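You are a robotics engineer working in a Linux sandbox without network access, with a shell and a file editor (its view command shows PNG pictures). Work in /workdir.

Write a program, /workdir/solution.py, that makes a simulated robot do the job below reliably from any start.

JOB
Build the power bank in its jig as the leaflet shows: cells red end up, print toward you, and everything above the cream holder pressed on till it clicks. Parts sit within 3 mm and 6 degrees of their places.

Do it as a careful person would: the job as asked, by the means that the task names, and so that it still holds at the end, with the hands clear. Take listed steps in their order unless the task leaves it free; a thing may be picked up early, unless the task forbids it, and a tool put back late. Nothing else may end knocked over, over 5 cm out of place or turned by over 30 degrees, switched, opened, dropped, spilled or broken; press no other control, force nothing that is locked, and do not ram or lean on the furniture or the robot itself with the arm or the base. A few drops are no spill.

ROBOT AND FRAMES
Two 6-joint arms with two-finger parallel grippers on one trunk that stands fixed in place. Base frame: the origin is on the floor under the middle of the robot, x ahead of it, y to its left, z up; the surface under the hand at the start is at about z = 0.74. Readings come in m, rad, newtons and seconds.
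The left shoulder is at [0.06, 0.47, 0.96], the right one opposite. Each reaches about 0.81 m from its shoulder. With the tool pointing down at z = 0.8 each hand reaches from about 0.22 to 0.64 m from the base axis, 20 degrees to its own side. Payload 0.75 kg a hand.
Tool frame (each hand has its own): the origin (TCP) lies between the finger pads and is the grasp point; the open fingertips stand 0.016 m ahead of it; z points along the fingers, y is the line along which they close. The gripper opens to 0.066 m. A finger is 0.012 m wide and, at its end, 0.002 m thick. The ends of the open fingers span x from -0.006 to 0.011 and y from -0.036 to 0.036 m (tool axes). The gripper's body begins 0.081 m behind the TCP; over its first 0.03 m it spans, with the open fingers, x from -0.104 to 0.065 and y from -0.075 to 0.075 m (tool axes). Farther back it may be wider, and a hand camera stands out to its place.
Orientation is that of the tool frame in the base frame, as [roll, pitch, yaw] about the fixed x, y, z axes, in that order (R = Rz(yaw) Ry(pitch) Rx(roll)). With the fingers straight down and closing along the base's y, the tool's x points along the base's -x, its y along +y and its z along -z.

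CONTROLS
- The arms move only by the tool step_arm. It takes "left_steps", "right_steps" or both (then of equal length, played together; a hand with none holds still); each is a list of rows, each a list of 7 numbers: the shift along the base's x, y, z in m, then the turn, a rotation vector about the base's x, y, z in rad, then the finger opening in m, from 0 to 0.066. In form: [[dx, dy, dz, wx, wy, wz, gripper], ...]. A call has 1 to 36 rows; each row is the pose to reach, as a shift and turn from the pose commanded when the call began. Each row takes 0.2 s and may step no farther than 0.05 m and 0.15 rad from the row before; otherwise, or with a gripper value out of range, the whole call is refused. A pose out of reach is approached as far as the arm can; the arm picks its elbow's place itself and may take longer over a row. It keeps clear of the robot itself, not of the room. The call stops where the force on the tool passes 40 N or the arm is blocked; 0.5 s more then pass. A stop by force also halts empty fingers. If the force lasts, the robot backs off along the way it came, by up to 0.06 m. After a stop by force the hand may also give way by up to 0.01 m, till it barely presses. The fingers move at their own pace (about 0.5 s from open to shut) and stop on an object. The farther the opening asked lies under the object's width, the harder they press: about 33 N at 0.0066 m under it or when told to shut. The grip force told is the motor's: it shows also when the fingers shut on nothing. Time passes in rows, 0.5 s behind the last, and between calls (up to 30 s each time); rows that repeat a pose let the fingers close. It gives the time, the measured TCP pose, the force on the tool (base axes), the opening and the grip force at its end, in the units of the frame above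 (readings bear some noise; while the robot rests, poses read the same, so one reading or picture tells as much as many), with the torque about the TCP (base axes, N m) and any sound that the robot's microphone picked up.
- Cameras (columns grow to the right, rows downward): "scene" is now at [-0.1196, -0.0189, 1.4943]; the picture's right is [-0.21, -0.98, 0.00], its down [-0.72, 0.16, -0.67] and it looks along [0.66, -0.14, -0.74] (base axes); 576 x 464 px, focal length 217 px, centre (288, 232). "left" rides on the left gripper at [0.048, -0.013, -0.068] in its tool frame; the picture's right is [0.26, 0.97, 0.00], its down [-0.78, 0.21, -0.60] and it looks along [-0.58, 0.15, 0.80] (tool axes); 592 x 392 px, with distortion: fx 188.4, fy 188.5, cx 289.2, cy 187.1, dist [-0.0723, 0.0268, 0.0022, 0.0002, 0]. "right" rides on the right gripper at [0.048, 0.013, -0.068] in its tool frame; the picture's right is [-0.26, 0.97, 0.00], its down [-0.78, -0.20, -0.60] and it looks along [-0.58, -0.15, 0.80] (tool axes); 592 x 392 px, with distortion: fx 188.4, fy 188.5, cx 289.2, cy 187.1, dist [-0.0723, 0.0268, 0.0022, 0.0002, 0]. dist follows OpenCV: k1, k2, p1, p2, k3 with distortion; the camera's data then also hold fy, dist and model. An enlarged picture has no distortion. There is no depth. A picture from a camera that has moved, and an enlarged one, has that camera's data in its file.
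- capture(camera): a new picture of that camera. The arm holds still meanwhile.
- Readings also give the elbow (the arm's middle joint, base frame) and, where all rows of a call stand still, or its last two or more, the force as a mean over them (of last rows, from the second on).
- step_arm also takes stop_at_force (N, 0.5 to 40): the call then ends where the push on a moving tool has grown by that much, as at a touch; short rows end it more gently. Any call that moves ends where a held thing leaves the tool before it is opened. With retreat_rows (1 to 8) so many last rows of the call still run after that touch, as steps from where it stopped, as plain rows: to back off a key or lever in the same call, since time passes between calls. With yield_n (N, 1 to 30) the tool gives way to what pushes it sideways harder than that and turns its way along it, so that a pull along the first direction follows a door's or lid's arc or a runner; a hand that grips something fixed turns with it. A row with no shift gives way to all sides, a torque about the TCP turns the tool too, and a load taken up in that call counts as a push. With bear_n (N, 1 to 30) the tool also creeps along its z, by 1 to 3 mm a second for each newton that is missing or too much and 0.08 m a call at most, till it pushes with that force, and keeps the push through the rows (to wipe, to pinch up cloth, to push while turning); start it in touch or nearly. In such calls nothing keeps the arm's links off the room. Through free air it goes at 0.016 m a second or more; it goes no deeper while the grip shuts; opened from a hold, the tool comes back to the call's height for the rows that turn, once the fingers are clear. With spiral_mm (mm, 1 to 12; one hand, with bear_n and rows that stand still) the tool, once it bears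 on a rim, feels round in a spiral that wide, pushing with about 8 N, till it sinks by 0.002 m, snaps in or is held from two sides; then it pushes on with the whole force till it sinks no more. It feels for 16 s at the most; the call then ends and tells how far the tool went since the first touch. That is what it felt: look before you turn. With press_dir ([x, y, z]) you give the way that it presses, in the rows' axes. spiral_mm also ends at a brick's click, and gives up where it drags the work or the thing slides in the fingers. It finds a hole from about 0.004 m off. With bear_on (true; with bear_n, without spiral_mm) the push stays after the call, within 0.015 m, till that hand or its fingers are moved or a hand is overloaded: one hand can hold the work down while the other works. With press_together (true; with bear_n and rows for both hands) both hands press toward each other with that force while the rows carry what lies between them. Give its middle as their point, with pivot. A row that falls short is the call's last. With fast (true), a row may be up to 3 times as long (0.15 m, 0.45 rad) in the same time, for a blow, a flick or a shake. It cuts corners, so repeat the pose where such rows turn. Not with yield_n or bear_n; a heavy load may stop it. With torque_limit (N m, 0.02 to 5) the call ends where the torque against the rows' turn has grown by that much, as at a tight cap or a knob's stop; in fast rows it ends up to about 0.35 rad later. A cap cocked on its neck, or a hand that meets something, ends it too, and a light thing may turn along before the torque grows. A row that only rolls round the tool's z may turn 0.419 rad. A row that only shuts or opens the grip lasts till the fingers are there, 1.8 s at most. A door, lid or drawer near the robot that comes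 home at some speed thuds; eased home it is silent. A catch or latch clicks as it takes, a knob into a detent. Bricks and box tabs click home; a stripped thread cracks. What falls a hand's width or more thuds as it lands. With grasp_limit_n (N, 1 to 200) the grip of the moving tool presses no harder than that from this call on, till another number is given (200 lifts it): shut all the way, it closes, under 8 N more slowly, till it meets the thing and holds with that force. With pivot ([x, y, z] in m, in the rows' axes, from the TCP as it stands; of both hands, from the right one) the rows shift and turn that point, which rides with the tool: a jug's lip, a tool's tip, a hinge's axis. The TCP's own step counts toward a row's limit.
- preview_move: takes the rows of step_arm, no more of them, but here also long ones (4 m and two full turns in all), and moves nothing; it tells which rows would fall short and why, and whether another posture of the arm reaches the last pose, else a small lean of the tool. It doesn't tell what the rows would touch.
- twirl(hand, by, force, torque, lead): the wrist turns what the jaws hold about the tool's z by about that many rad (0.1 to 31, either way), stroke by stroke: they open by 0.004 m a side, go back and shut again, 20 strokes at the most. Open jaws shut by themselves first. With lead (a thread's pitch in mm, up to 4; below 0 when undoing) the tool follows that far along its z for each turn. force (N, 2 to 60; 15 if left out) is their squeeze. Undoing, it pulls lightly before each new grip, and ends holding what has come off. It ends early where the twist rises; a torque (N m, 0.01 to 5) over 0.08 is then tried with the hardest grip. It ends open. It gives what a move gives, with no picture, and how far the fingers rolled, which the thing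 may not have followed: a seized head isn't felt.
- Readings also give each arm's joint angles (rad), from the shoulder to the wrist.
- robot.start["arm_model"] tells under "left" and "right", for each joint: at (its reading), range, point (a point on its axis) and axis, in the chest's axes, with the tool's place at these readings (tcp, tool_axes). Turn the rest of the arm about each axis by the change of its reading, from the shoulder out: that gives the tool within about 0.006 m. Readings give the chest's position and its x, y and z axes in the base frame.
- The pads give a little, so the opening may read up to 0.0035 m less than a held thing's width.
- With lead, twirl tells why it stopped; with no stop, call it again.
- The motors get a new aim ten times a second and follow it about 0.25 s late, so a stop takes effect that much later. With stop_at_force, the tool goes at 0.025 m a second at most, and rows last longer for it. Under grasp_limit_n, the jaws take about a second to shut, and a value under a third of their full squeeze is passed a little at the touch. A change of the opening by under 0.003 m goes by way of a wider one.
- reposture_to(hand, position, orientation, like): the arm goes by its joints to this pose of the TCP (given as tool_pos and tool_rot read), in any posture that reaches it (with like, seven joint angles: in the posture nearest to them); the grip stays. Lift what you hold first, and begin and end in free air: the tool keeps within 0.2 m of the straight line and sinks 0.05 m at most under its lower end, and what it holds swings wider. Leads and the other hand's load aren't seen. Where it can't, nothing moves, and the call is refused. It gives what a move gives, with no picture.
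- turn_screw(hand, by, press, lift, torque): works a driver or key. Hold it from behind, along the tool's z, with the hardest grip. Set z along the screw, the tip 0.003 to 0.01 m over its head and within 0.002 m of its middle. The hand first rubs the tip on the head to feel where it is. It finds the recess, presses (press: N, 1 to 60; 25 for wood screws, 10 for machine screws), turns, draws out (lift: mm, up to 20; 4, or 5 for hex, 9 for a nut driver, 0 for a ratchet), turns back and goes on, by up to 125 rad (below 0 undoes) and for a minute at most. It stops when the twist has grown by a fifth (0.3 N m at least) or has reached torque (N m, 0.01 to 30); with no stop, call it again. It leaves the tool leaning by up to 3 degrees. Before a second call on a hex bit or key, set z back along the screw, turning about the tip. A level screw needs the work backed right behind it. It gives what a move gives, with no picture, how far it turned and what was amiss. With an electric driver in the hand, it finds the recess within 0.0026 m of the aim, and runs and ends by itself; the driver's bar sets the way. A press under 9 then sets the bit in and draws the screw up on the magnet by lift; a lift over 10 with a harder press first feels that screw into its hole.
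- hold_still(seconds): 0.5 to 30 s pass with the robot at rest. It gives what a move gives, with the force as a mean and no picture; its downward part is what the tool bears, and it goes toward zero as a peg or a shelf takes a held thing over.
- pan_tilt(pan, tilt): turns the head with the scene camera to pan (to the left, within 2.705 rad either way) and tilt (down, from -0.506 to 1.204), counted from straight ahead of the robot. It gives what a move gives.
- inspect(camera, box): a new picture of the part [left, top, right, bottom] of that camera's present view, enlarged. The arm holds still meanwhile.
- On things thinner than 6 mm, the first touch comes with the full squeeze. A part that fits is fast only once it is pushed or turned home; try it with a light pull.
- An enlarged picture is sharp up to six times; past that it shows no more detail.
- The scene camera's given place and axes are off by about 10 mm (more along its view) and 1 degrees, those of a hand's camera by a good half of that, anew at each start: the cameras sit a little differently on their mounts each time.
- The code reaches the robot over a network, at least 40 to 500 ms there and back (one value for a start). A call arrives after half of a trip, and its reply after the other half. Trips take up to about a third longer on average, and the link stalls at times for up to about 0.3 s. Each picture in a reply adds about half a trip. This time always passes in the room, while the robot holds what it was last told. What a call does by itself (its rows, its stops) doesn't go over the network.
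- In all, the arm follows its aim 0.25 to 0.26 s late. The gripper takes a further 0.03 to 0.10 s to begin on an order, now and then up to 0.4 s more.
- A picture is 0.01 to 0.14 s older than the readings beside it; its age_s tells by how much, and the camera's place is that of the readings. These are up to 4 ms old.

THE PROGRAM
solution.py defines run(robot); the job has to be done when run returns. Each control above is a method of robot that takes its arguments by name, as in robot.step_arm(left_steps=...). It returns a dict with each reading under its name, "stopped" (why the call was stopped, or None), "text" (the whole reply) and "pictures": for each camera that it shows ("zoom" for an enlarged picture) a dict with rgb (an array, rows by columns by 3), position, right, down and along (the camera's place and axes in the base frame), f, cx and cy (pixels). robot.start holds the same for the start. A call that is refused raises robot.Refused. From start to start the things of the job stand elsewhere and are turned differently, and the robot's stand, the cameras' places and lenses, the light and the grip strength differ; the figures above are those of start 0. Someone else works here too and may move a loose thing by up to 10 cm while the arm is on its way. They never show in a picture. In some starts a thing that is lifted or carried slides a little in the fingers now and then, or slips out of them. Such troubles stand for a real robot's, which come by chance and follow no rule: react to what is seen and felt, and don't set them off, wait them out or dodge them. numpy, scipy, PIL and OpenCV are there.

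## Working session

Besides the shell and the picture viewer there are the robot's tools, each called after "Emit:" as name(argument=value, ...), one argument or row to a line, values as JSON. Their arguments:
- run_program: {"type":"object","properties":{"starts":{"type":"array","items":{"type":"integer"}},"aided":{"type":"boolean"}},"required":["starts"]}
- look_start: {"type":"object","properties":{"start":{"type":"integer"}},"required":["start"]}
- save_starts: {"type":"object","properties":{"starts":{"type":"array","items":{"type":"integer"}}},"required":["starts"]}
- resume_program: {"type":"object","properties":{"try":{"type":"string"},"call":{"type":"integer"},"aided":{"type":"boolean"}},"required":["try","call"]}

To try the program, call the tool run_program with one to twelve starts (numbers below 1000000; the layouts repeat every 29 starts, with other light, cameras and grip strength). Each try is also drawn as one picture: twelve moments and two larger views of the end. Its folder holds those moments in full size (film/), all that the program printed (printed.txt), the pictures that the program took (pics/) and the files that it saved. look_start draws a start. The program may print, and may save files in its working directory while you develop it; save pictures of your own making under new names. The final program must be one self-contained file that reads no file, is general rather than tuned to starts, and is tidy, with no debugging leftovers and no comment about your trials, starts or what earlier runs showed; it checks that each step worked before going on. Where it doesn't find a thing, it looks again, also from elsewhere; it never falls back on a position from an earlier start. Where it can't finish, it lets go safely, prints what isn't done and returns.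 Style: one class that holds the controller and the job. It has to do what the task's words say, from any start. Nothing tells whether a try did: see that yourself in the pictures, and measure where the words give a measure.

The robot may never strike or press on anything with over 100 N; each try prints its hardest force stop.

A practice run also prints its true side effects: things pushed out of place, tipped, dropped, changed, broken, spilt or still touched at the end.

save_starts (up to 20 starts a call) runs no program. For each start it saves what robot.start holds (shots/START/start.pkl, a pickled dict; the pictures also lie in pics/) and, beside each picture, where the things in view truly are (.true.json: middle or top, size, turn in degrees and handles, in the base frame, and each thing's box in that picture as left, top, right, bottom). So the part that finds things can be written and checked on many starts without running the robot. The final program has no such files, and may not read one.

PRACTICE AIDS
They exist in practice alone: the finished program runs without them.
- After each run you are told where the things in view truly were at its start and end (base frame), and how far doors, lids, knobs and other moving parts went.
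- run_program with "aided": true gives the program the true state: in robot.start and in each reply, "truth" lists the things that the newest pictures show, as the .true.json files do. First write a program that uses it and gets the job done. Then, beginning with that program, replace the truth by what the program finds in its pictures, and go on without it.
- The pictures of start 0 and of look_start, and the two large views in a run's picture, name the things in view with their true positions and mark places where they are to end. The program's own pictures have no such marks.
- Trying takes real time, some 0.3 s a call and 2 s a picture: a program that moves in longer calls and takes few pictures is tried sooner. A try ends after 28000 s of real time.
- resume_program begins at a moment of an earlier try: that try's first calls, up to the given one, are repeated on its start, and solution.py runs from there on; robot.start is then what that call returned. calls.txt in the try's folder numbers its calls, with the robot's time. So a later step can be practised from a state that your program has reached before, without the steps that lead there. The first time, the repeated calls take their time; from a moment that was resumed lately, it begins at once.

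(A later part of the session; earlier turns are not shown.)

```bash
cd /workdir; wc -l src/*; cat dev/go.sh dev/x9.py dev/rec.py dev/ed.py src/build.py
```

```text
    82 src/a_pose.py
   201 src/b_shapes.py
     9 src/build.py
   195 src/c_vision.py
   171 src/c_zcolour.py
   127 src/d_arm.py
   154 src/e_parts.py
   381 src/f_job.py
   194 src/g_plan.py
   364 src/h_handle.py
   177 src/i_survey.py
    64 src/j_job.py
  2119 total
#!/bin/bash
# go.sh exp.py 'python lines'
cd /workdir/src; echo "$2" > /tmp/params.py; python3 build.py ../dev/rec.py ../dev/hand0.py ../dev/$1 /tmp/params.py; cd ..; python3 -c "import solution"; date
def exp(job):
    job.prepare()
    for part, seat in job.steps():
        if part.name in SKIP: continue
        print('==', part.name, (seat[:3, 3] * 1e3).round(), 'call', job.robot.n, 'real %.0f' % (time.time() - job.robot.t0))
        if not job.step(part, seat): break
        if part.name == LAST: break
    for arm in job.arms: job.park(arm)
    job.look(None, box_corners((0, 0, .05), (.08, .05, .06)))
    print('\n' * 40)
def run(robot): develop(robot, exp)
# ---- development recorder (never part of the final file)
import pickle, time, traceback, os, copy
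np.set_printoptions(linewidth=220, suppress=True, precision=3)
import builtins
LOG = []
def print(*a, **k):
    with open('log.txt', 'a') as f: builtins.print(*a, **k, file=f)
def tell(*a):
    print(*a); builtins.print(*a)
KIND = {p.name: p for p in PARTS}
class Recorder:
    def __init__(s, robot):
        s.r = robot; s.start = robot.start; s.Refused = robot.Refused; s.log = []; s.n = 0; s.npic = 0; s.job = None; s.t0 = time.time(); s.views = []
    def __getattr__(s, name):
        def f(**kw):
            try: r = getattr(s.r, name)(**kw)
            except s.Refused as e:
                s.log.append(dict(call=name, kw=kw, n=s.n, refused=str(e))); print('REFUSED', name, str(e)[:40 if name == 'reposture_to' else 200]); raise
            s.n += 1
            e = {k: v for k, v in r.items() if k != 'pictures'}; e.update(call=name, kw=kw, n=s.n); s.log.append(e); s.last = r
            for k in r:
                if 'sound' in k or 'heard' in k: print('  SOUND', s.n, k, r[k])
            if r.get('stopped'): print('  STOPPED', s.n, r['stopped'])
            return r
        return f
def save_view(job, pic, arm):
    n = job.robot.n
    cv2.imwrite('v%04d.png' % n, pic.rgb[..., ::-1])
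    job.robot.views.append(dict(n=n, f=pic.f, centre=pic.centre, pose=pic.pose.copy(), blockers=pic.blockers, arm=arm.name if arm else None,
        tools={a.name: job.tool(a) for a in job.arms}, openings={a.name: a.opening for a in job.arms}))
    pic.n = n
def checkpoint(job, name=None):
    state = {k: v for k, v in job.__dict__.items() if k != 'robot'}
    for t in job.things: t.part = t.part.name
    pickle.dump(state, open('state_%04d.pkl' % job.robot.n, 'wb'))
    for t in job.things: t.part = KIND[t.part]
    if name != 'quiet': print('checkpoint', job.robot.n, name or '', 'real %.0f s' % (time.time() - job.robot.t0))
def restore(job, path):
    job.__dict__.update(pickle.load(open(path, 'rb'))); job.robot.n = int(path[-8:-4])
    for t in job.things: t.part = KIND[t.part]
    job.note(job.robot.start)
class Dev(PowerBankBuilder):
    def trace(self, tag, found, before, frame=None, at=None):
        after = frame if found is None else found.pose
        step = offset(before, after)
        if at is not None:
            step[:3] = carry(after, at) - at
        if found is None:
            step[:3] = carry(after, PAD) - carry(before, PAD)
        elif frame is not None:
            step = (step.reshape(2, 3) @ frame[:3, :3]).ravel()
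        print("   %d %s" % (self.robot.n, tag), "" if found is None else "%.2f/%d" % (found.match, found.seen), (step[:3] * 1e3).round(1), (step[3:] * 1e3).round(),
              "" if found is None else "sd %s %s" % ((np.sqrt(np.diag(found.cover))[:3] * 1e3).round(1), (np.sqrt(np.diag(found.cover))[3:] * 1e3).round()))
    def look(self, arm, points=None):
        pic = super().look(arm, points); save_view(self, pic, arm); checkpoint(self, 'quiet'); return pic
def develop(robot, f, cls=None):
    R = Recorder(robot); job = (cls or Dev)(R)
    try: f(job)
    except Exception as e: tell('EXC', repr(e)[:300], ' <- '.join('%s:%d' % (fr.name, fr.lineno) for fr in traceback.extract_tb(e.__traceback__)[::-1][:8]))
    finally: pickle.dump((R.log, R.views), open('log.pkl', 'wb')); tell('calls', R.n, 'pics', len(R.views), 'real %.0f s' % (time.time() - R.t0), 'cpu %.0f' % time.process_time())
def tl(az, tilt, roll=0):
    """tool rotation: z tilted from straight down toward azimuth az (station frame); roll 0 = camera on the inner side"""
    return turn(Z * az * DEG) @ turn(Y * (180 - tilt) * DEG) @ turn(Z * roll * DEG)
def at_pad(rot, p): return pose(rot, np.array(p) * MM - rot @ PAD)
def goto(job, arm, T):
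    S = job.postures(arm, T); S = S[leeway(S) > 0.02]
    if not len(S): raise Snag('no ik %s' % T[:3, 3])
    job.swing(arm, S[np.abs(S - arm.joints).sum(1).argmin()])
def miss(job, arm, T): return ((carry(job.tool(arm), PAD) - carry(T, PAD)) * 1e3).round(2), (offset(T, job.tool(arm))[3:] * 1e3).round(0)
import os
os.chdir('/workdir/src')
def sub(f,a,b,n=1):
    s=open(f).read(); assert s.count(a)>=1,(f,a); open(f,'w').write(s.replace(a,b) if n==0 else s.replace(a,b,n))
def between(f,a,b,new):
    s=open(f).read(); i=s.index(a); j=s.index(b,i+1) if b else len(s); open(f,'w').write(s[:i]+new+s[j:])
import sys,glob
def source(extra=()):
    out=''
    for f in sorted(glob.glob('/workdir/src/[a-z]_*.py'))+list(extra):
        t=open(f).read().rstrip('\n')+'\n'
        out+=('' if not out else '\n' if t.startswith('    ') else '\n\n')+t
    return out
if __name__=='__main__':
    open('/workdir/solution.py','w').write(source(sys.argv[1:]))
```

```bash
cd /workdir/src; cat e_parts.py f_job.py
```

```text
# ---------------------------------------------------------------- the station and the parts
# The station's frame has its origin on the mat under the middle of the jig, x to the robot's right,
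# y away from it and z up. A part's frame lies the same way when it is seated, with z = 0 at its foot.

TABLE = -8 * MM
AREA = np.array([(-0.6, -0.45), (0.6, 0.18)])
CELL_SPOTS = [(x, y) for y in (22, -22) for x in (-39, -13, 13, 39)]
PORTS = (-37, -17, 3)

BASE = shape(
    box(116, 68, (3.6, 22), "black", 0.1), *[bore(x, y, 22, 19.05) for x, y in CELL_SPOTS],
    *[rod(x, 0, (22, 56), 7.6, "black", 0, (1,)) + rod(x, 0, (56, 68), 4.5, "black", 0, ()) for x in (-52.5, 52.5)])
STATION = shape(
    box(800, (-215, 105), (-8, -0.1), "mat", 1),
    *[box(x, 84, (0, 3.3), "silver", 0.1) for x in both_sides(63.6, 72)],
    *[box(x, y, (0, 3.3), "silver", 0.1) for x in both_sides(30, 63.6) for y in both_sides(38.9, 46)],
    *[box(around(-282, 196), around(y, 32), (0, 16), "grey", 0.3) for y in (-110, -175)],
    *[box(around(-190, 84), around(y, 20), (0, 14), "grey", 0.3) + bore(-216, y, 14, 5.7) + bore(-164, y, 14, 5.7) for y in (20, -40)],
    box(around(-70, 80), around(-160, 26), (0, 10), "grey", 0.3), window(-70, -160, 10, 25.2, 5.7),
    box(around(45, 32), around(-160, 26), (0, 10), "grey", 0.3), window(45, -160, 10, 14, 5.2),
    *[box(around(x, 26), around(-170, 20), (0, 12), "grey", 0.3) + window(x, -170, 12, 13.3, 5.6) for x in (115, 160, 205)],
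    *[box(around(x, 7), around(-15, 70), (0, 7), "black", 0.3) for x in (-361, -309)],
    box(116, 68, (3.6, 22), "black", 0.1), *[bore(x, y, 22, 19.05) for x, y in CELL_SPOTS])
MAT, FIXTURES = shape(STATION.solids[:1]), shape(STATION.solids[1:])
# The table, the leaflet and the walls; the platform that bears the arms is given in the robot's frame.
ROOM = shape(*[box(*spans, None)[-1:] for spans in ((1800, (-700, 400), (-200, -8)), ((-262, 245), (121, 220), (-8, 330)),
                                                    ((-900, -700), (-700, 400), (-8, 900)), (1800, (290, 400), (-8, 900)))])
WALLS = shape(ROOM.solids[1:])
PLATFORM = shape(box((-300, 185), 1300, (700, 840), None)[-1:])

SHAPES = dict(
    cell=shape(rod(0, 0, (0, 65), 18.5, "teal", 2.5), patch(20, 20, (55.5, 61.5), "red"), disc(65.15, 13.9, "red"), disc(65.15, 6.6, "silver"), patch(14, 14, 1, None, True)),
    holder=shape(box(114, 66, (0, 7), "cream"), box(39.8, 13.9, (7, 16.8), "cream"), window(0, 0, 16.8, 25, 5.2),
                 *[bore(x, y, 7, 19.9) for x, y in CELL_SPOTS], *[bore(x, 0, 7, 5.7) for x in (-52.5, 52.5)],
                 *[bore(x, y, 7, 4.5) for x in (-26, 26) for y in (-22, 22)]),
    rail=shape(box(100, 12, (12.5, 21), "red", 0.8), *[rod(x, 0, (0.4, 12.5), 3.8, "silver", 1, (-1,)) for x in (-26, 26)],
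               *[window(x, 0, 12.2, 9, 9, -1, "silver") + bore(x, 0, 21, 4) for x in (-39, -13, 13, 39)]),
    board=shape(box(96, 27, (7.1, 8.6), "green"), box(24, 4.5, (0, 7.1), "black"),
                *[box(around(x, 14.4), 7, (8.6, 23), "silver") + window(x, 0, 23, 12.7, 4.9) for x in PORTS],
                box(around(24, 18), 7.7, (8.6, 15.7), "black"), box(around(41.8, 6.5), 6.5, (8.6, 13.1), "silver"),
                rod(41.8, 0, (13.1, 24.7), 3.2, "black", 1, (1,))),
    display=shape(box(20, 18, (6.5, 15.5), "white", 0.7), box(12, 3.5, (0, 6.5), "gold", 0.4), window(0, 0, 15.5, 17.8, 15.85, 1, "black"),
                  window(0, -6.4, 15.5, 15.8, 1.4, 1, "azure")),
    shell=shape(*[box(124, y, (0, 88), "slate") for y in both_sides(35, 38)], *[box(x, 76, (0, 88), "slate") for x in both_sides(59, 62)]),
    lid=shape(box(124, 76, (5, 8), "black", 0.2), box(117, 69, (0, 5), "black"), box(55, around(19.2, 11), (5, 21.5), "black", 3),
              *[window(x, 0, 8, 15.7, 8.5) for x in PORTS], window(23.9, 0, 8, 18.8, 16.5), bore(41.6, 0, 8, 11.8)),
    button=shape(rod(0, 0, (0, 14), 10, "orange", 0.9)),
    plug=shape(box(16, 9, (12, 20), "white", 0.8), box(12, 4.6, (0.5, 12), "white", 0.2)))


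ROUND = pose(turn(np.outer(np.arange(0, 360, 15) * DEG, Z)))
HALF_TURN = ROUND[12]
END_OVER_END = pose(turn(np.pi * X), 14 * MM * Z)
BUTTON_END = np.array([(x, y, 14) for x in np.arange(-3, 3.1, 0.5) for y in np.arange(-3, 3.1, 0.5) if np.hypot(x, y) < 3.2]) * MM
STRIPE = np.array([(x, -6.4, 15.5) for x in np.linspace(-7, 7, 15)]) * MM
PRINT = np.array([(x, -38, z) for z in range(44, 62, 2) for x in np.linspace(-30, 30, 100)]) * MM
UPRIGHT, ON_FRONT, ON_BACK, ON_TOP = pose(turn(np.outer(np.array([0, 90, -90, 180]) * DEG, X)))
ON_LEFT, ON_RIGHT = pose(turn(np.outer(np.array([-90, 90]) * DEG, Y)))
# The ways in which a loose part may lie, as turns in degrees from upright.
TILTS = {name: [a * X for a in about_x] + [a * Y for a in about_y] for name, about_x, about_y in (
    ("cell", (0, 90, 180), ()), ("holder", (0,), ()), ("rail", (0, 90, 180), ()), ("board", (0, 30, -30, 130, -130, 180), ()),
    ("display", (0, 50, -50, 90, -90, 180), (50, -50, 90, -90)), ("shell", (0,), ()), ("lid", (0,), ()), ("button", (0, 90), ()), ("plug", (0, 85, 180), (85,)))}
# Where the fingertips press a part home.
PRESSES = dict(rail=[(-26, 0, 21), (26, 0, 21)], board=[(3, 0, 23)], display=[(0, 0, 15.5)], shell=[(0, -36.5, 88), (0, 36.5, 88)],
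               lid=[(-4, -9, 8), (0, 19.2, 21.5)], button=[(0, 0, 14)], plug=[(0, 0, 20)])
TWINS = dict(shell=HALF_TURN, display=HALF_TURN, button=END_OVER_END)
FIRM = dict(lid=18)
SPARES = np.array([2.2, 4, 7]) * MM
LEANS = pose(turn(np.outer(np.array([0, 4, 8, 12]) * DEG, X)))
# Where a grasp does not fit as it is, it may be taken higher, or turned about the vertical: rise, twist and cost.
EASINGS = [(rise * MM, twist * DEG, 2 * rise + (twist != 0) * 6 + abs(twist) / 6) for twist in (0, 15, -15, 30, -30, 45, -45) for rise in (0, 1.5, 3)]
# The stroke that finds a way in: how far under the rim, how much of SHORT and how much of the slope.
STROKE = ((-2.5, 1, 1), (0, 1, 1), (2, 1, 1), (3.5, 0.8, 1), (5, 0.6, 1), (6, 0.3, 0.9), (7, 0, 0.6), (8, 0, 0.3))
AWKWARD = 24
TRIES = 6
RUN_IN, LIFT, HOVER, SHORT = 40 * MM, 40 * MM, 12 * MM, 1.8 * MM


def gap_cost(gaps):
    return np.where(gaps > -1.2 * MM, 10 * np.exp(-np.maximum(gaps / (1.2 * MM), -1)), np.inf)


def cheapest(costs, most=25):
    order = np.argsort(costs)[:most]
    return order[np.isfinite(costs[order])]


def pinch(at, axis, width, bite=2, cost=0.0, skews=(0,), angles=range(0, 360, 15), shallow=False):
    """Grasps, from all sides, that close along an axis on a point; the tips pass it by bite.

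    In a shallow grasp it is the tips' lowest corner that comes to the point."""
    rows = []
    for angle in angles:
        z = turn(axis * angle * DEG) @ (X if axis is Z else -Z)
        for y in (axis, -axis):
            for skew in skews:
                rot = np.column_stack([np.cross(y, z), y, z]) @ turn(X * skew * DEG)
                tip = TIP_EDGES[int(rot[2, 0] < 0)] if shallow else PAD
                rows.append((pose(rot, np.array(at) * MM + rot @ (bite * MM * Z - tip)), width * MM, cost + 0.1 * abs(skew)))
    return rows


def unlike(turns, tilts, step):
    """The tilts, each turned about the vertical in steps of degrees, but for those that look like an earlier one."""
    kept = []
    for m in (pose(turn(np.outer(np.arange(0, 360, step) * DEG, Z)))[:, None] @ tilts).reshape(-1, 4, 4):
        if not kept or apart(Record(turns=turns), m, np.array(kept)).min() > 4 * DEG:
            kept.append(m)
    return np.array(kept)


def part(name, seats, entries, release, slopes, turns, rests, *pinches):
    """What there is to know of a kind of part.

    It has to find its way in at the entries, in mm over the seat, with its foot sloping by so many degrees along x and y;
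    from release mm it may be let go. It looks alike after its turns, and lies safely on its rests."""
    body = SHAPES[name]
    grasps, widths, costs = map(np.array, zip(*[row for rows in pinches for row in rows]))
    own = placed((body, EYE))
    free, dense = hand_gaps(grasps, widths, own) > -1.2 * MM, surface(body, 3000).points
    for width in set(widths):
        free[widths == width] &= distances(carry(inverse(grasps[widths == width]), dense), placed((fingers_shape(width), EYE)), MM).min(1) > -0.7 * MM
    end_on = (np.linalg.norm(carry(grasps, MOUNT[:3, 3] * [1, 0, 1])[:, :2], axis=1) < 0.018) & (body.size[2] > 3 * body.size[0])
    grasps, widths, costs = grasps[free], widths[free], (costs + 2 * end_on)[free]
    room = [np.min([hand_gaps(grasps @ pose(at=-back * Z), np.minimum(widths + 2 * spare, WIDEST), own) for back in (0, 0.008, 0.02)], 0) for spare in SPARES]
    attitudes = unlike(turns, pose(turn(np.array(TILTS[name]) * DEG)), 7.5 if body.size.max() > 0.03 else 15)
    return Record(name=name, presses=PRESSES.get(name, []), firm=FIRM.get(name, 0), twin=TWINS.get(name), attitudes=attitudes, colour=body.solids[0].colour, shape=body, seats=pose(at=np.array(seats) * MM), entries=np.array(entries) * MM, release=release * MM, slopes=np.array(slopes) * DEG, turns=turns, rests=unlike(turns, np.array(rests), 15),
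                  grasps=grasps, widths=widths, costs=costs, passes={}, room=np.array(room), points=np.vstack([s.corners for s in body.solids] + [body.edges[::4, :3], surface(body, 150).points]),
                  middle=body.middle, size=body.size, skin=surface(body, 500))


HALF, SLANTS = range(0, 181, 15), (-75, -60, -45, 45, 60, 75)
CELL = part("cell", [(x, y, 4) for x, y in CELL_SPOTS], [18], 8, (3, 4), ROUND, [UPRIGHT],
            *[pinch((0, 0, z), X, 18.5, bite, angles=HALF) for z, bite in ((57, 3), (36, 4), (14, 4))])
HOLDER = part("holder", [(0, 0, 56)], [13], 5, (0, 0), ROUND[::12], [UPRIGHT],
              pinch((0, 0, 13.5), X, 39.8, 1), *[pinch((x, 0, 13.5), Y, 13.9, 1, cost=0.02 * x) for x in (0, 13)])
RAIL = part("rail", [(0, y, 56.8) for y in (22, -22)], [5.8], 3, (0, 0), ROUND[::12], [ON_FRONT, ON_TOP],
            pinch((44, 0, 18), Y, 12, cost=1, skews=(0, -5, 5)), *[pinch((x, 0, 17.5), Y, 12, cost=0.015 * x) for x in (0, 26)],
            *[pinch((x, 0, 16.7), Z, 8.8, cost=0.015 * x) for x in (0, 13, 41)])
BOARD = part("board", [(0, 0, 65.7)], [7], 3, (1.5, 5), ROUND[:1], [UPRIGHT],
             pinch((-17, 0, 19), X, 54.4, 1), *[pinch((x, 0, 17.5), Y, 7, cost=0.015 * abs(x)) for x in PORTS],
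             *[pinch((x, 0, 7.85), Y, 27, 4, cost=1) for x in (-30, 30)], *[pinch((x, y, 7.85), Z, 1.5, 1, cost=1.5) for x in (-30, 30) for y in (-9, 9)])
DISPLAY = part("display", [(24, 0, 75.4)], [6], 3, (3, 5), ROUND[:1], [ON_FRONT, ON_BACK, ON_TOP, ON_LEFT, ON_RIGHT],
               pinch((0, 0, 12), X, 20, 0), pinch((0, 0, 10.5), X, 20, 0, 0.5, angles=SLANTS, shallow=True), pinch((0, 0, 12), Y, 18, 0), pinch((0, 0, 2.5), Y, 3.5, cost=1), *[pinch((0, y, 10.7), Z, 9.5, 0, cost=1) for y in (-6, 6)])
SHELL = part("shell", [(0, 0, 3.6)], [60, 18.4], 8, (0, 0), ROUND[:1], [UPRIGHT],
             *[pinch((x, y, 79), X, 3, cost=0.03 * abs(y)) for x in (-60.5, 60.5) for y in (-18, 0, 18)],
             *[pinch((x, y, 79), Y, 3, cost=0.03 * abs(x)) for x in (-30, 0, 30) for y in (-36.5, 36.5)])
LID = part("lid", [(0, 0, 86.6)], [5], 3, (1.5, 2), ROUND[:1], [UPRIGHT],
           pinch((0, 19.2, 16), X, 55, 1), *[pinch((x, 19.2, 16), Y, 11, cost=0.02 * abs(x)) for x in (-18, 0, 18)])
BUTTON = part("button", [(41.8, 0, 82.4)], [12], 8, (3, 4), ROUND, [UPRIGHT, ON_TOP, ON_FRONT],
              pinch((0, 0, 10), X, 10, angles=HALF), pinch((0, 0, 5), X, 10, angles=HALF), pinch((0, 0, 7), Z, 14, 1, cost=1, angles=(0,)))
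PLUG = part("plug", [(x, 0, 83.6) for x in PORTS], [5], 4, (0, 0), ROUND[::12], [ON_FRONT, ON_TOP],
            pinch((0, 0, 16.5), X, 16, 1), pinch((0, 0, 16.5), X, 16, 0.5, 2, angles=SLANTS, shallow=True), pinch((0, 0, 16), Y, 9, 1), pinch((0, 0, 4), Y, 4.7, 1, cost=1), pinch((0, 0, 10), Z, 19.7, 1, cost=1))
PARTS = (CELL, HOLDER, RAIL, BOARD, DISPLAY, SHELL, LID, BUTTON, PLUG)
# ---------------------------------------------------------------- the controller

LEARNING = np.array([0.5, 0.6, 0.35, 0.15, 0.15, 0.15])
PARKED = np.array([-0.15, -0.45, 1.75, 0, 1.6, 0])


class Snag(Exception):
    """A step did not work out."""


class PowerBankBuilder:
    def __init__(self, robot):
        self.robot = robot
        self.random = np.random.default_rng(0)
        self.arms = [self.new_arm("right", 1), self.new_arm("left", -1)]
        self.lenses = robot.start["pictures"]
        self.room = pose(turn(Z * np.pi / 2), (-0.065, -0.6225, -0.748))
        self.head = EYE
        self.things = []
        self.mat_colours = {}
        self.most_found = np.inf
        self.owed = 0
        self.popped = False
        self.faults = []
        self.note(robot.start)

    # ------------------------------------------------------------ talking to the robot

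    @staticmethod
    def new_arm(name, side):
        mirror = np.diag([1, side, 1, 1]) @ MOUNT @ np.diag([side, 1, 1, 1])
        return Record(name=name, signs=np.array([side, 1, 1, side, 1, side]), shoulder=np.array([0.06, -0.47 * side, 0.96]),
                      mount=mirror, eye=mirror, base=EYE, bias=np.zeros(6), sightings=[], trim=np.zeros((2, 6)), ways=np.zeros(6),
                      width=WIDEST, held=None)

    def note(self, reply):
        """Takes in a reply's readings, and counts the clicks that are still owed."""
        heard = reply.get("heard") or ""
        self.owed = max(self.owed + heard.count("pop") - heard.count("snap"), 0)
        self.popped |= "pop" in heard
        for arm in self.arms:
            if arm.name + "_tool_pos" in reply:
                rot = Rotation.from_euler("xyz", reply[arm.name + "_tool_rot"]).as_matrix()
                arm.counted = np.array(reply[arm.name + "_joint angles"])[READ] * arm.signs
                arm.joints = joints_for(pose(rot, reply[arm.name + "_tool_pos"] - arm.shoulder), arm.counted, 0.08 * MM, 0.002)
                arm.opening = reply[arm.name + "_gripper_width"]
                if arm.held:
                    arm.held.pose = self.tool(arm) @ inverse(arm.grasp)
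        return reply

    def call(self, control, mover=None, aim=None, **arguments):
        """Runs one of the robot's controls, keeping track of the moving arm's aim and of what the hands hold."""
        reply = self.note(getattr(self.robot, control)(**arguments))
        halted = "commanded pose is now" in (reply.get("stopped") or "")
        short = any("out of reach" in key for key in reply)
        if mover:
            mover.aim = mover.joints if halted else mover.joints + self.lead(mover, mover.joints, mover.ways) if short else aim
        for arm in self.arms:
            if arm.held and arm.opening < 0.6 * arm.grip_width - MM:
                thing, arm.held = arm.held, None
                self.forget(thing)
                raise Snag("the %s slipped out of the fingers" % thing.part.name)
        if halted or short:
            raise Snag("the %s arm %s" % (mover.name, "was stopped" if halted else "fell short"))
        return reply
< truncated lines 220-273 >
...xyz").tolist(), like=np.insert(aim * arm.signs, 2, 0).tolist())
            arm.ways = ways
            arm.trim *= 0.5
        except self.robot.Refused:
            if splits:
                for stop in ((arm.joints + joints) / 2, joints):
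                    self.swing(arm, stop, splits - 1)
            else:
                rows = int(np.abs(joints - arm.joints).sum() / 0.06) + 2
                self.follow(arm, np.linspace(arm.joints, joints, min(rows, 35))[1:], learn=False)

    def follow(self, arm, path, width=None, learn=True):
        """Leads the joints along a path, taking up each joint's slack where it turns back."""
        start = last = arm.joints
        lag, aims, driven = arm.aim - arm.joints, [], np.zeros(6, bool)
        for joints in path:
            moving = np.abs(joints - last) > 0.0005
            arm.ways = np.where(moving, np.sign(joints - last), arm.ways)
            driven |= moving
            lag = np.where(driven, self.lead(arm, joints, arm.ways), lag)
            if not aims:
                aims.append(start + lag)
            aims.append(joints + lag)
            last = np.where(moving, joints, last)
        reply = self.play(arm, aims, width)
        if learn:
            missing = LEARNING * np.clip(arm.aim - arm.joints - self.lead(arm, arm.joints, arm.ways), -0.008, 0.008)
            telling = np.maximum(np.abs(arm.joints - start), np.abs(last - start)) > 0.003
            arm.trim[(arm.ways > 0).astype(int), np.arange(6)] += np.where(driven & telling, missing, 0)
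        return reply

    def straight(self, arm, start, goal, pace):
        """The joint path from a posture straight to a tool pose, in steps of pace metres at most."""
        begin = self.tool(arm, start)
        step = offset(begin, goal)
        rows = int(np.clip(np.ceil(max(np.linalg.norm(step[:3]), 0.2 * np.linalg.norm(step[3:])) / pace), 1, 34))
        return self.posture_near(arm, nudged(begin, np.outer(np.arange(1, rows + 1) / rows, step)), start)

    def glide(self, arm, goal, pace=8 * MM, width=None, learn=True):
        path = self.straight(arm, arm.joints, goal, pace)
        if leeway(path).min() < 0:
            raise Snag("the way leads out of reach")
        return self.follow(arm, path, width, learn)

    def dip(self, arm, depth):
        """Lowers or raises the tool by the shoulder alone, so that it does not stray."""
        turns = np.linspace(0, -depth / jacobian(arm.joints)[2, 1], count(abs(depth), 2.5 * MM) + 1)[1:]
        self.follow(arm, arm.joints + np.outer(turns, np.eye(6)[1]), learn=False)

    @staticmethod
    def give(arm, point):
        """By how much the joints' aims change for each newton with which a point of the tool is to bear down."""
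        return -jacobian(arm.joints, point)[2] / STIFFNESS

    def settle(self, arm, goal, tolerance, point=PAD, tries=4, lever=0.0):
        """Corrects the arm until a point of the tool is where the goal has it, within a tolerance along x, y and z.

        With a lever, all that lies so far from the point has to be about as near."""
        scale = np.r_[np.broadcast_to(tolerance, 3), [1.2 * MM / max(lever, 0.048)] * 3]
        for attempt in range(tries + 1):
            tool = self.tool(arm)
            miss = np.r_[carry(goal, point) - carry(tool, point), offset(tool, goal)[3:]] / scale
            if np.linalg.norm(miss) < 1 or attempt == tries:
                return np.linalg.norm(miss)
            rows = np.kron(np.eye(2), arm.base[:3, :3]) @ jacobian(arm.joints + arm.bias, point) / scale[:, None]
            self.follow(arm, [arm.joints + np.linalg.solve(rows.T @ rows + np.eye(6) / 0.025 ** 2, rows.T @ miss)])

    def arm_solids(self, arm):
        """The hand, the forearm and what the hand holds, as (shape, pose) pairs."""
        _, axes, points = chain(arm.joints + arm.bias)
        forearm = arm.base @ pose(np.column_stack([np.cross(axes[2], axes[3]), axes[2], axes[3]]), points[2])
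        return self.hand_solids(arm) + [(FOREARM_SHAPE, forearm)] + ([(arm.held.part.shape, arm.held.pose)] if arm.held else [])

    def put(self, thing, m):
        """Takes a thing to be at this pose, also within the hand that holds it."""
        thing.pose = m
        for arm in self.arms:
            if arm.held is thing:
                arm.grasp = inverse(m) @ self.tool(arm)

    def lying(self, but=None):
        """The things that no hand holds, as (shape, pose) pairs."""
        return [(thing.part.shape, thing.pose) for thing in self.things if thing is not but and all(thing is not arm.held for arm in self.arms)]

    def obstacles(self, but=None, arm=None):
        """All that is in a hand's way; with an arm, the other arm too."""
        return placed((ROOM, EYE), (PLATFORM, self.room), (STATION, EYE), (BASE, EYE), *self.lying(but), *(self.arm_solids(self.other(arm)) if arm else []))

    def arm_gaps(self, arm, joints, solids):
        """How far the arm and its load stay from the solids in these postures."""
        tools, _, points = chain(joints + arm.bias)
        tools, points = arm.base @ tools, carry(arm.base, points)
        forearm = points[:, 2:3] + np.linspace(0, 1, 8)[:, None] * (points[:, 3:4] - points[:, 2:3])
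        gaps = np.minimum(hand_gaps(tools, arm.opening, solids), distances(forearm, solids, 0.07).min(1) - 0.045)
        if arm.held:
            gaps = np.minimum(gaps, distances(carry(tools @ inverse(arm.grasp), arm.held.part.points), solids).min(1))
        return gaps

    def way_to(self, arm, goal, solids):
        """Postures by way of which the arm gets to the goal without touching anything."""
        start = arm.joints
        ends = self.arm_gaps(arm, np.array([start, goal]), solids)
        tips = self.tool(arm, np.array([start, goal]))[:, :3, 3]

        def free(a, b, margin):
            path = np.linspace(a, b, int(np.abs(b - a).max() / 0.04) + 3)
            away = np.linalg.norm(self.tool(arm, path)[:, None, :3, 3] - tips, axis=2)
            return (self.arm_gaps(arm, path, solids) > np.minimum((ends - MM + 0.12 * away).min(1), margin)).all()

        def raised(joints, by):
            return np.clip(joints + by * np.array([0, -1, 0.25, 0, 0, 0]), LOWEST + 0.05, HIGHEST - 0.05)

        for margin in (16 * MM, 8 * MM) * int(ends[1] > -4 * MM):
            routes = [[], [raised((start + goal) / 2, 0.2)], [raised((start + goal) / 2, 0.45)]]
            routes += [[raised(start, by), raised(goal, by)] for by in (0.12, 0.25, 0.5, 0.8)]
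            routes += [[raised(end, self.random.uniform(0.05, 0.7)) + self.random.normal(0, 0.12, 6) * [1, 0, 1, 1, 1, 0] for end in (start, goal)] for _ in range(25)]
            for route in routes:
                stops = np.clip([start] + route + [goal], LOWEST, HIGHEST)
                if all(free(a, b, margin) for a, b in zip(stops, stops[1:])):
                    return stops
        raise Snag("there is no free way for the %s arm" % arm.name)

    def travel(self, arm, goal):
        """Takes the arm to a posture, in swings that stay near straight lines."""
        stops = self.way_to(arm, goal, self.obstacles(arm=arm))
        for a, b in zip(stops, stops[1:]):
            for pieces in range(1, 6):
                tips = self.tool(arm, np.linspace(a, b, 8 * pieces + 1))[:, :3, 3]
                bows = np.array([tips[8 * i:8 * i + 9] - np.linspace(tips[8 * i], tips[8 * i + 8], 9) for i in range(pieces)])
                if np.linalg.norm(bows, axis=2).max() < 0.13 and bows[..., 2].min() > -0.03:
                    break
            for joints in np.linspace(a, b, pieces + 1)[1:]:
                self.swing(arm, joints)

    def park(self, arm):
        if np.abs(arm.joints - PARKED).max() > 0.1:
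            self.travel(arm, PARKED)

    # ------------------------------------------------------------ looking

    def hand_solids(self, arm):
        return [(body, self.tool(arm)) for body in (fingers_shape(arm.opening), PALM_SHAPE)]

    def look(self, arm, points=None):
        """A picture from a hand's camera (the scene camera, without an arm), enlarged to frame the points."""
        name = arm.name if arm else "scene"
        lens = self.lenses[name]
        size = np.array(lens["rgb"].shape[1::-1])
        low, high = np.zeros(2), size
        if points is not None:
            local = carry(inverse(self.tool(arm) @ arm.eye if arm else self.head), points.reshape(-1, 3))
            flat = np.clip(local[:, :2] / np.maximum(local[:, 2:], 0.01), -1.6, 1.6)
            k1, k2 = lens.get("dist", (0, 0))[:2]
            square = np.square(flat).sum(1, keepdims=True)
            pixels = np.clip(lens["f"] * flat * (1 + k1 * square + k2 * square ** 2) + [lens["cx"], lens["cy"]], 0, size)
            span = size * np.clip((np.ptp(pixels, axis=0) / size).max(), 1 / 6, 1)
            low = np.clip((pixels.min(0) + pixels.max(0) - span) / 2, 0, size - span)
            high = low + span
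        pic = picture(self.call("inspect", camera=name, box=np.r_[low, high].round().astype(int).tolist())["pictures"]["zoom"])
        if arm:
            arm.joints = joints_for(shifted(pic.pose @ inverse(arm.mount), -arm.shoulder), arm.counted, 0.08 * MM, 0.001)
        pic.pose = self.tool(arm) @ arm.eye if arm else self.head
        pic.hands = [body for each in self.arms for body in self.arm_solids(each)[:1 if each is arm else 3]]
        pic.name, pic.blockers = name, placed(*pic.hands).planes
        return pic

    def look_at(self, arm, thing, also=np.zeros((0, 3))):
        """A picture of a thing and of some more points, with all that may hide the thing."""
        middle = carry(thing.pose, thing.part.middle)
        pic = self.look(arm, np.vstack([middle + (carry(thing.pose, thing.part.points) - middle) * 1.15, middle + 0.02 * np.r_[np.eye(3), -np.eye(3)], also]))
        pic.blockers = np.vstack([placed(*pic.hands, *self.lying(thing), (BASE, EYE)).planes, placed((FIXTURES, EYE)).planes])
        return pic

    def vantages(self, arm, target, distance, zeniths=(0, 50 * DEG), n=1500):
        """Postures from which the hand's camera sees a point above the fingertips."""
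        zenith, azimuth, roll = self.random.uniform([zeniths[0], -np.pi, -np.pi], [zeniths[1], np.pi, np.pi], (n, 3)).T
        rot = turn(np.outer(azimuth, Z)) @ turn(np.outer(np.pi + zenith, Y)) @ turn(np.outer(roll, Z))
        cameras = pose(rot @ turn(-0.38 * X), target - distance * rot[:, :, 2])
        joints = self.postures(arm, cameras @ inverse(arm.eye)).reshape(-1, 6)
        return joints[leeway(joints) > 0.4]

    # ------------------------------------------------------------ calibration

    def find_station(self):
        """Finds the station with the scene camera, and so where the robot stands."""
        told = picture(self.lenses["scene"]).pose
        for cover in (spread([0.05, 0.03, 0.01], [0.02, 0.02, 0.03]), spread(0.005, 0.01)):
            self.head = self.room @ told
            self.stand()
            pic = self.look(None, STATION.corners[0] * 1.1)
            found = locate(STATION, EYE, pic, cover, 20000)
            self.head = inverse(found.pose) @ self.head
            step = offset(found.pose, EYE)
            self.room = pose(turn(step[5] * Z), step[:3] * [1, 1, 0]) @ self.room
        self.stand()
        pic.pose = self.head
        self.balance(pic)
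        return found

    def stand(self):
        for arm in self.arms:
            arm.base = self.room @ pose(at=arm.shoulder)

    def find_fingers(self, arm):
        """Finds how the hand's camera sits, from the fingers in its pictures."""
        found = Record(pose=EYE, cover=about(spread(6 * MM, 0.008), EYE, arm.mount[:3, 3]))
        for width in (0.03, WIDEST):
            self.grip(arm, width)
            pic = self.look(arm, carry(self.tool(arm), np.array([(0, y, z) for y in (-0.04, 0.04) for z in (-0.025, 0.03)])))
            pic.pose, pic.blockers = arm.mount, pic.blockers[:0]
            found = locate(fingers_shape(arm.opening), found.pose, pic, found.cover + spread(0.2 * MM, 0.001), 4000)
        arm.eye = inverse(found.pose) @ arm.mount
        arm.fingers = inverse(arm.eye), np.linalg.inv(np.linalg.cholesky(found.cover + spread(0.2 * MM, 0.002)))
        return found

    def sight_station(self, arm):
        """Takes the station in the hand camera's view as one more measurement of the arm."""
        pic = self.look(arm)
        doubt = 0.15 if len(arm.sightings) > 3 else 1
        found = locate(STATION, EYE, pic, about(spread(0.015 * doubt, 0.04 * doubt), EYE, pic.pose[:3, 3]), 5000)
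        if found.match > 0.45 and found.seen > 80:
            self.balance(pic)
            cover = found.cover + about(spread(0.3 * MM, 0.0015), EYE, pic.pose[:3, 3])
            arm.sightings.append((arm.joints, inverse(pic.pose) @ found.pose, np.linalg.inv(np.linalg.cholesky(cover))))
            self.adjust(arm)
        return found

    def adjust(self, arm):
        """Fits the joints' zeros, the camera's mount and the shoulder's place to all sightings."""
        joints, stations, weights = map(np.array, zip(*arm.sightings))
        eye, base = inverse(arm.fingers[0]), self.room @ pose(at=arm.shoulder)
        usual = np.array([0.01] * 3 + [0.04] * 3 + [0.015, 0.015, 0.004, 0.004, 0.004, 0.02])

        def misfit(p):
            arm.bias, arm.base, arm.eye = p[:6], nudged(base, p[6:12]), nudged(EYE, p[12:]) @ eye
            misses = weights @ offset(EYE, self.tool(arm, joints) @ arm.eye @ stations)[..., None]
            return np.r_[misses.ravel(), p[:12] / usual, arm.fingers[1] @ p[12:]]

        return misfit(least_squares(misfit, np.zeros(18), loss="soft_l1", f_scale=2, x_scale=0.01, diff_step=None, max_nfev=30).x)

    def calibrate(self, arm):
        side = arm.signs[0]
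        for x, y in ((150, -150), (0, 0), (50, -100), (-50, -150), (0, 0), (150, -100), (-70, -100), (0, -50)):
            target = np.array([x if side > 0 else -x - 180, y, 0]) * MM
            joints = self.vantages(arm, target, 0.3)
            tools = self.tool(arm, joints)
            joints = joints[(carry(tools, SKIN[::4, :3])[..., 2].min(1) > 0.14) & (hand_gaps(tools, WIDEST, placed((ROOM, EYE))) > 0.015)]
            novelty = np.min([np.linalg.norm(np.sin((joints - before[0]) / 2), axis=1) for before in arm.sightings or [(PARKED,)]], axis=0)
            self.swing(arm, joints[np.argmax(novelty - 0.08 * np.abs(joints - arm.joints).sum(1))])
            self.sight_station(arm)
        self.swing(arm, PARKED)

    def prepare(self):
        self.stand()
        for arm in self.arms:
            self.swing(arm, PARKED)
        print(round(self.find_station().match, 2), self.room[:3, 3])  #D
        for arm in self.arms:
            found = self.find_fingers(arm)
            self.calibrate(arm)
            arm.home = arm.base
            print(arm.name, round(found.match, 2), len(arm.sightings), round(self.adjust(arm).std(), 2))  #D
        self.midline = np.mean([arm.home[0, 3] for arm in self.arms])
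```

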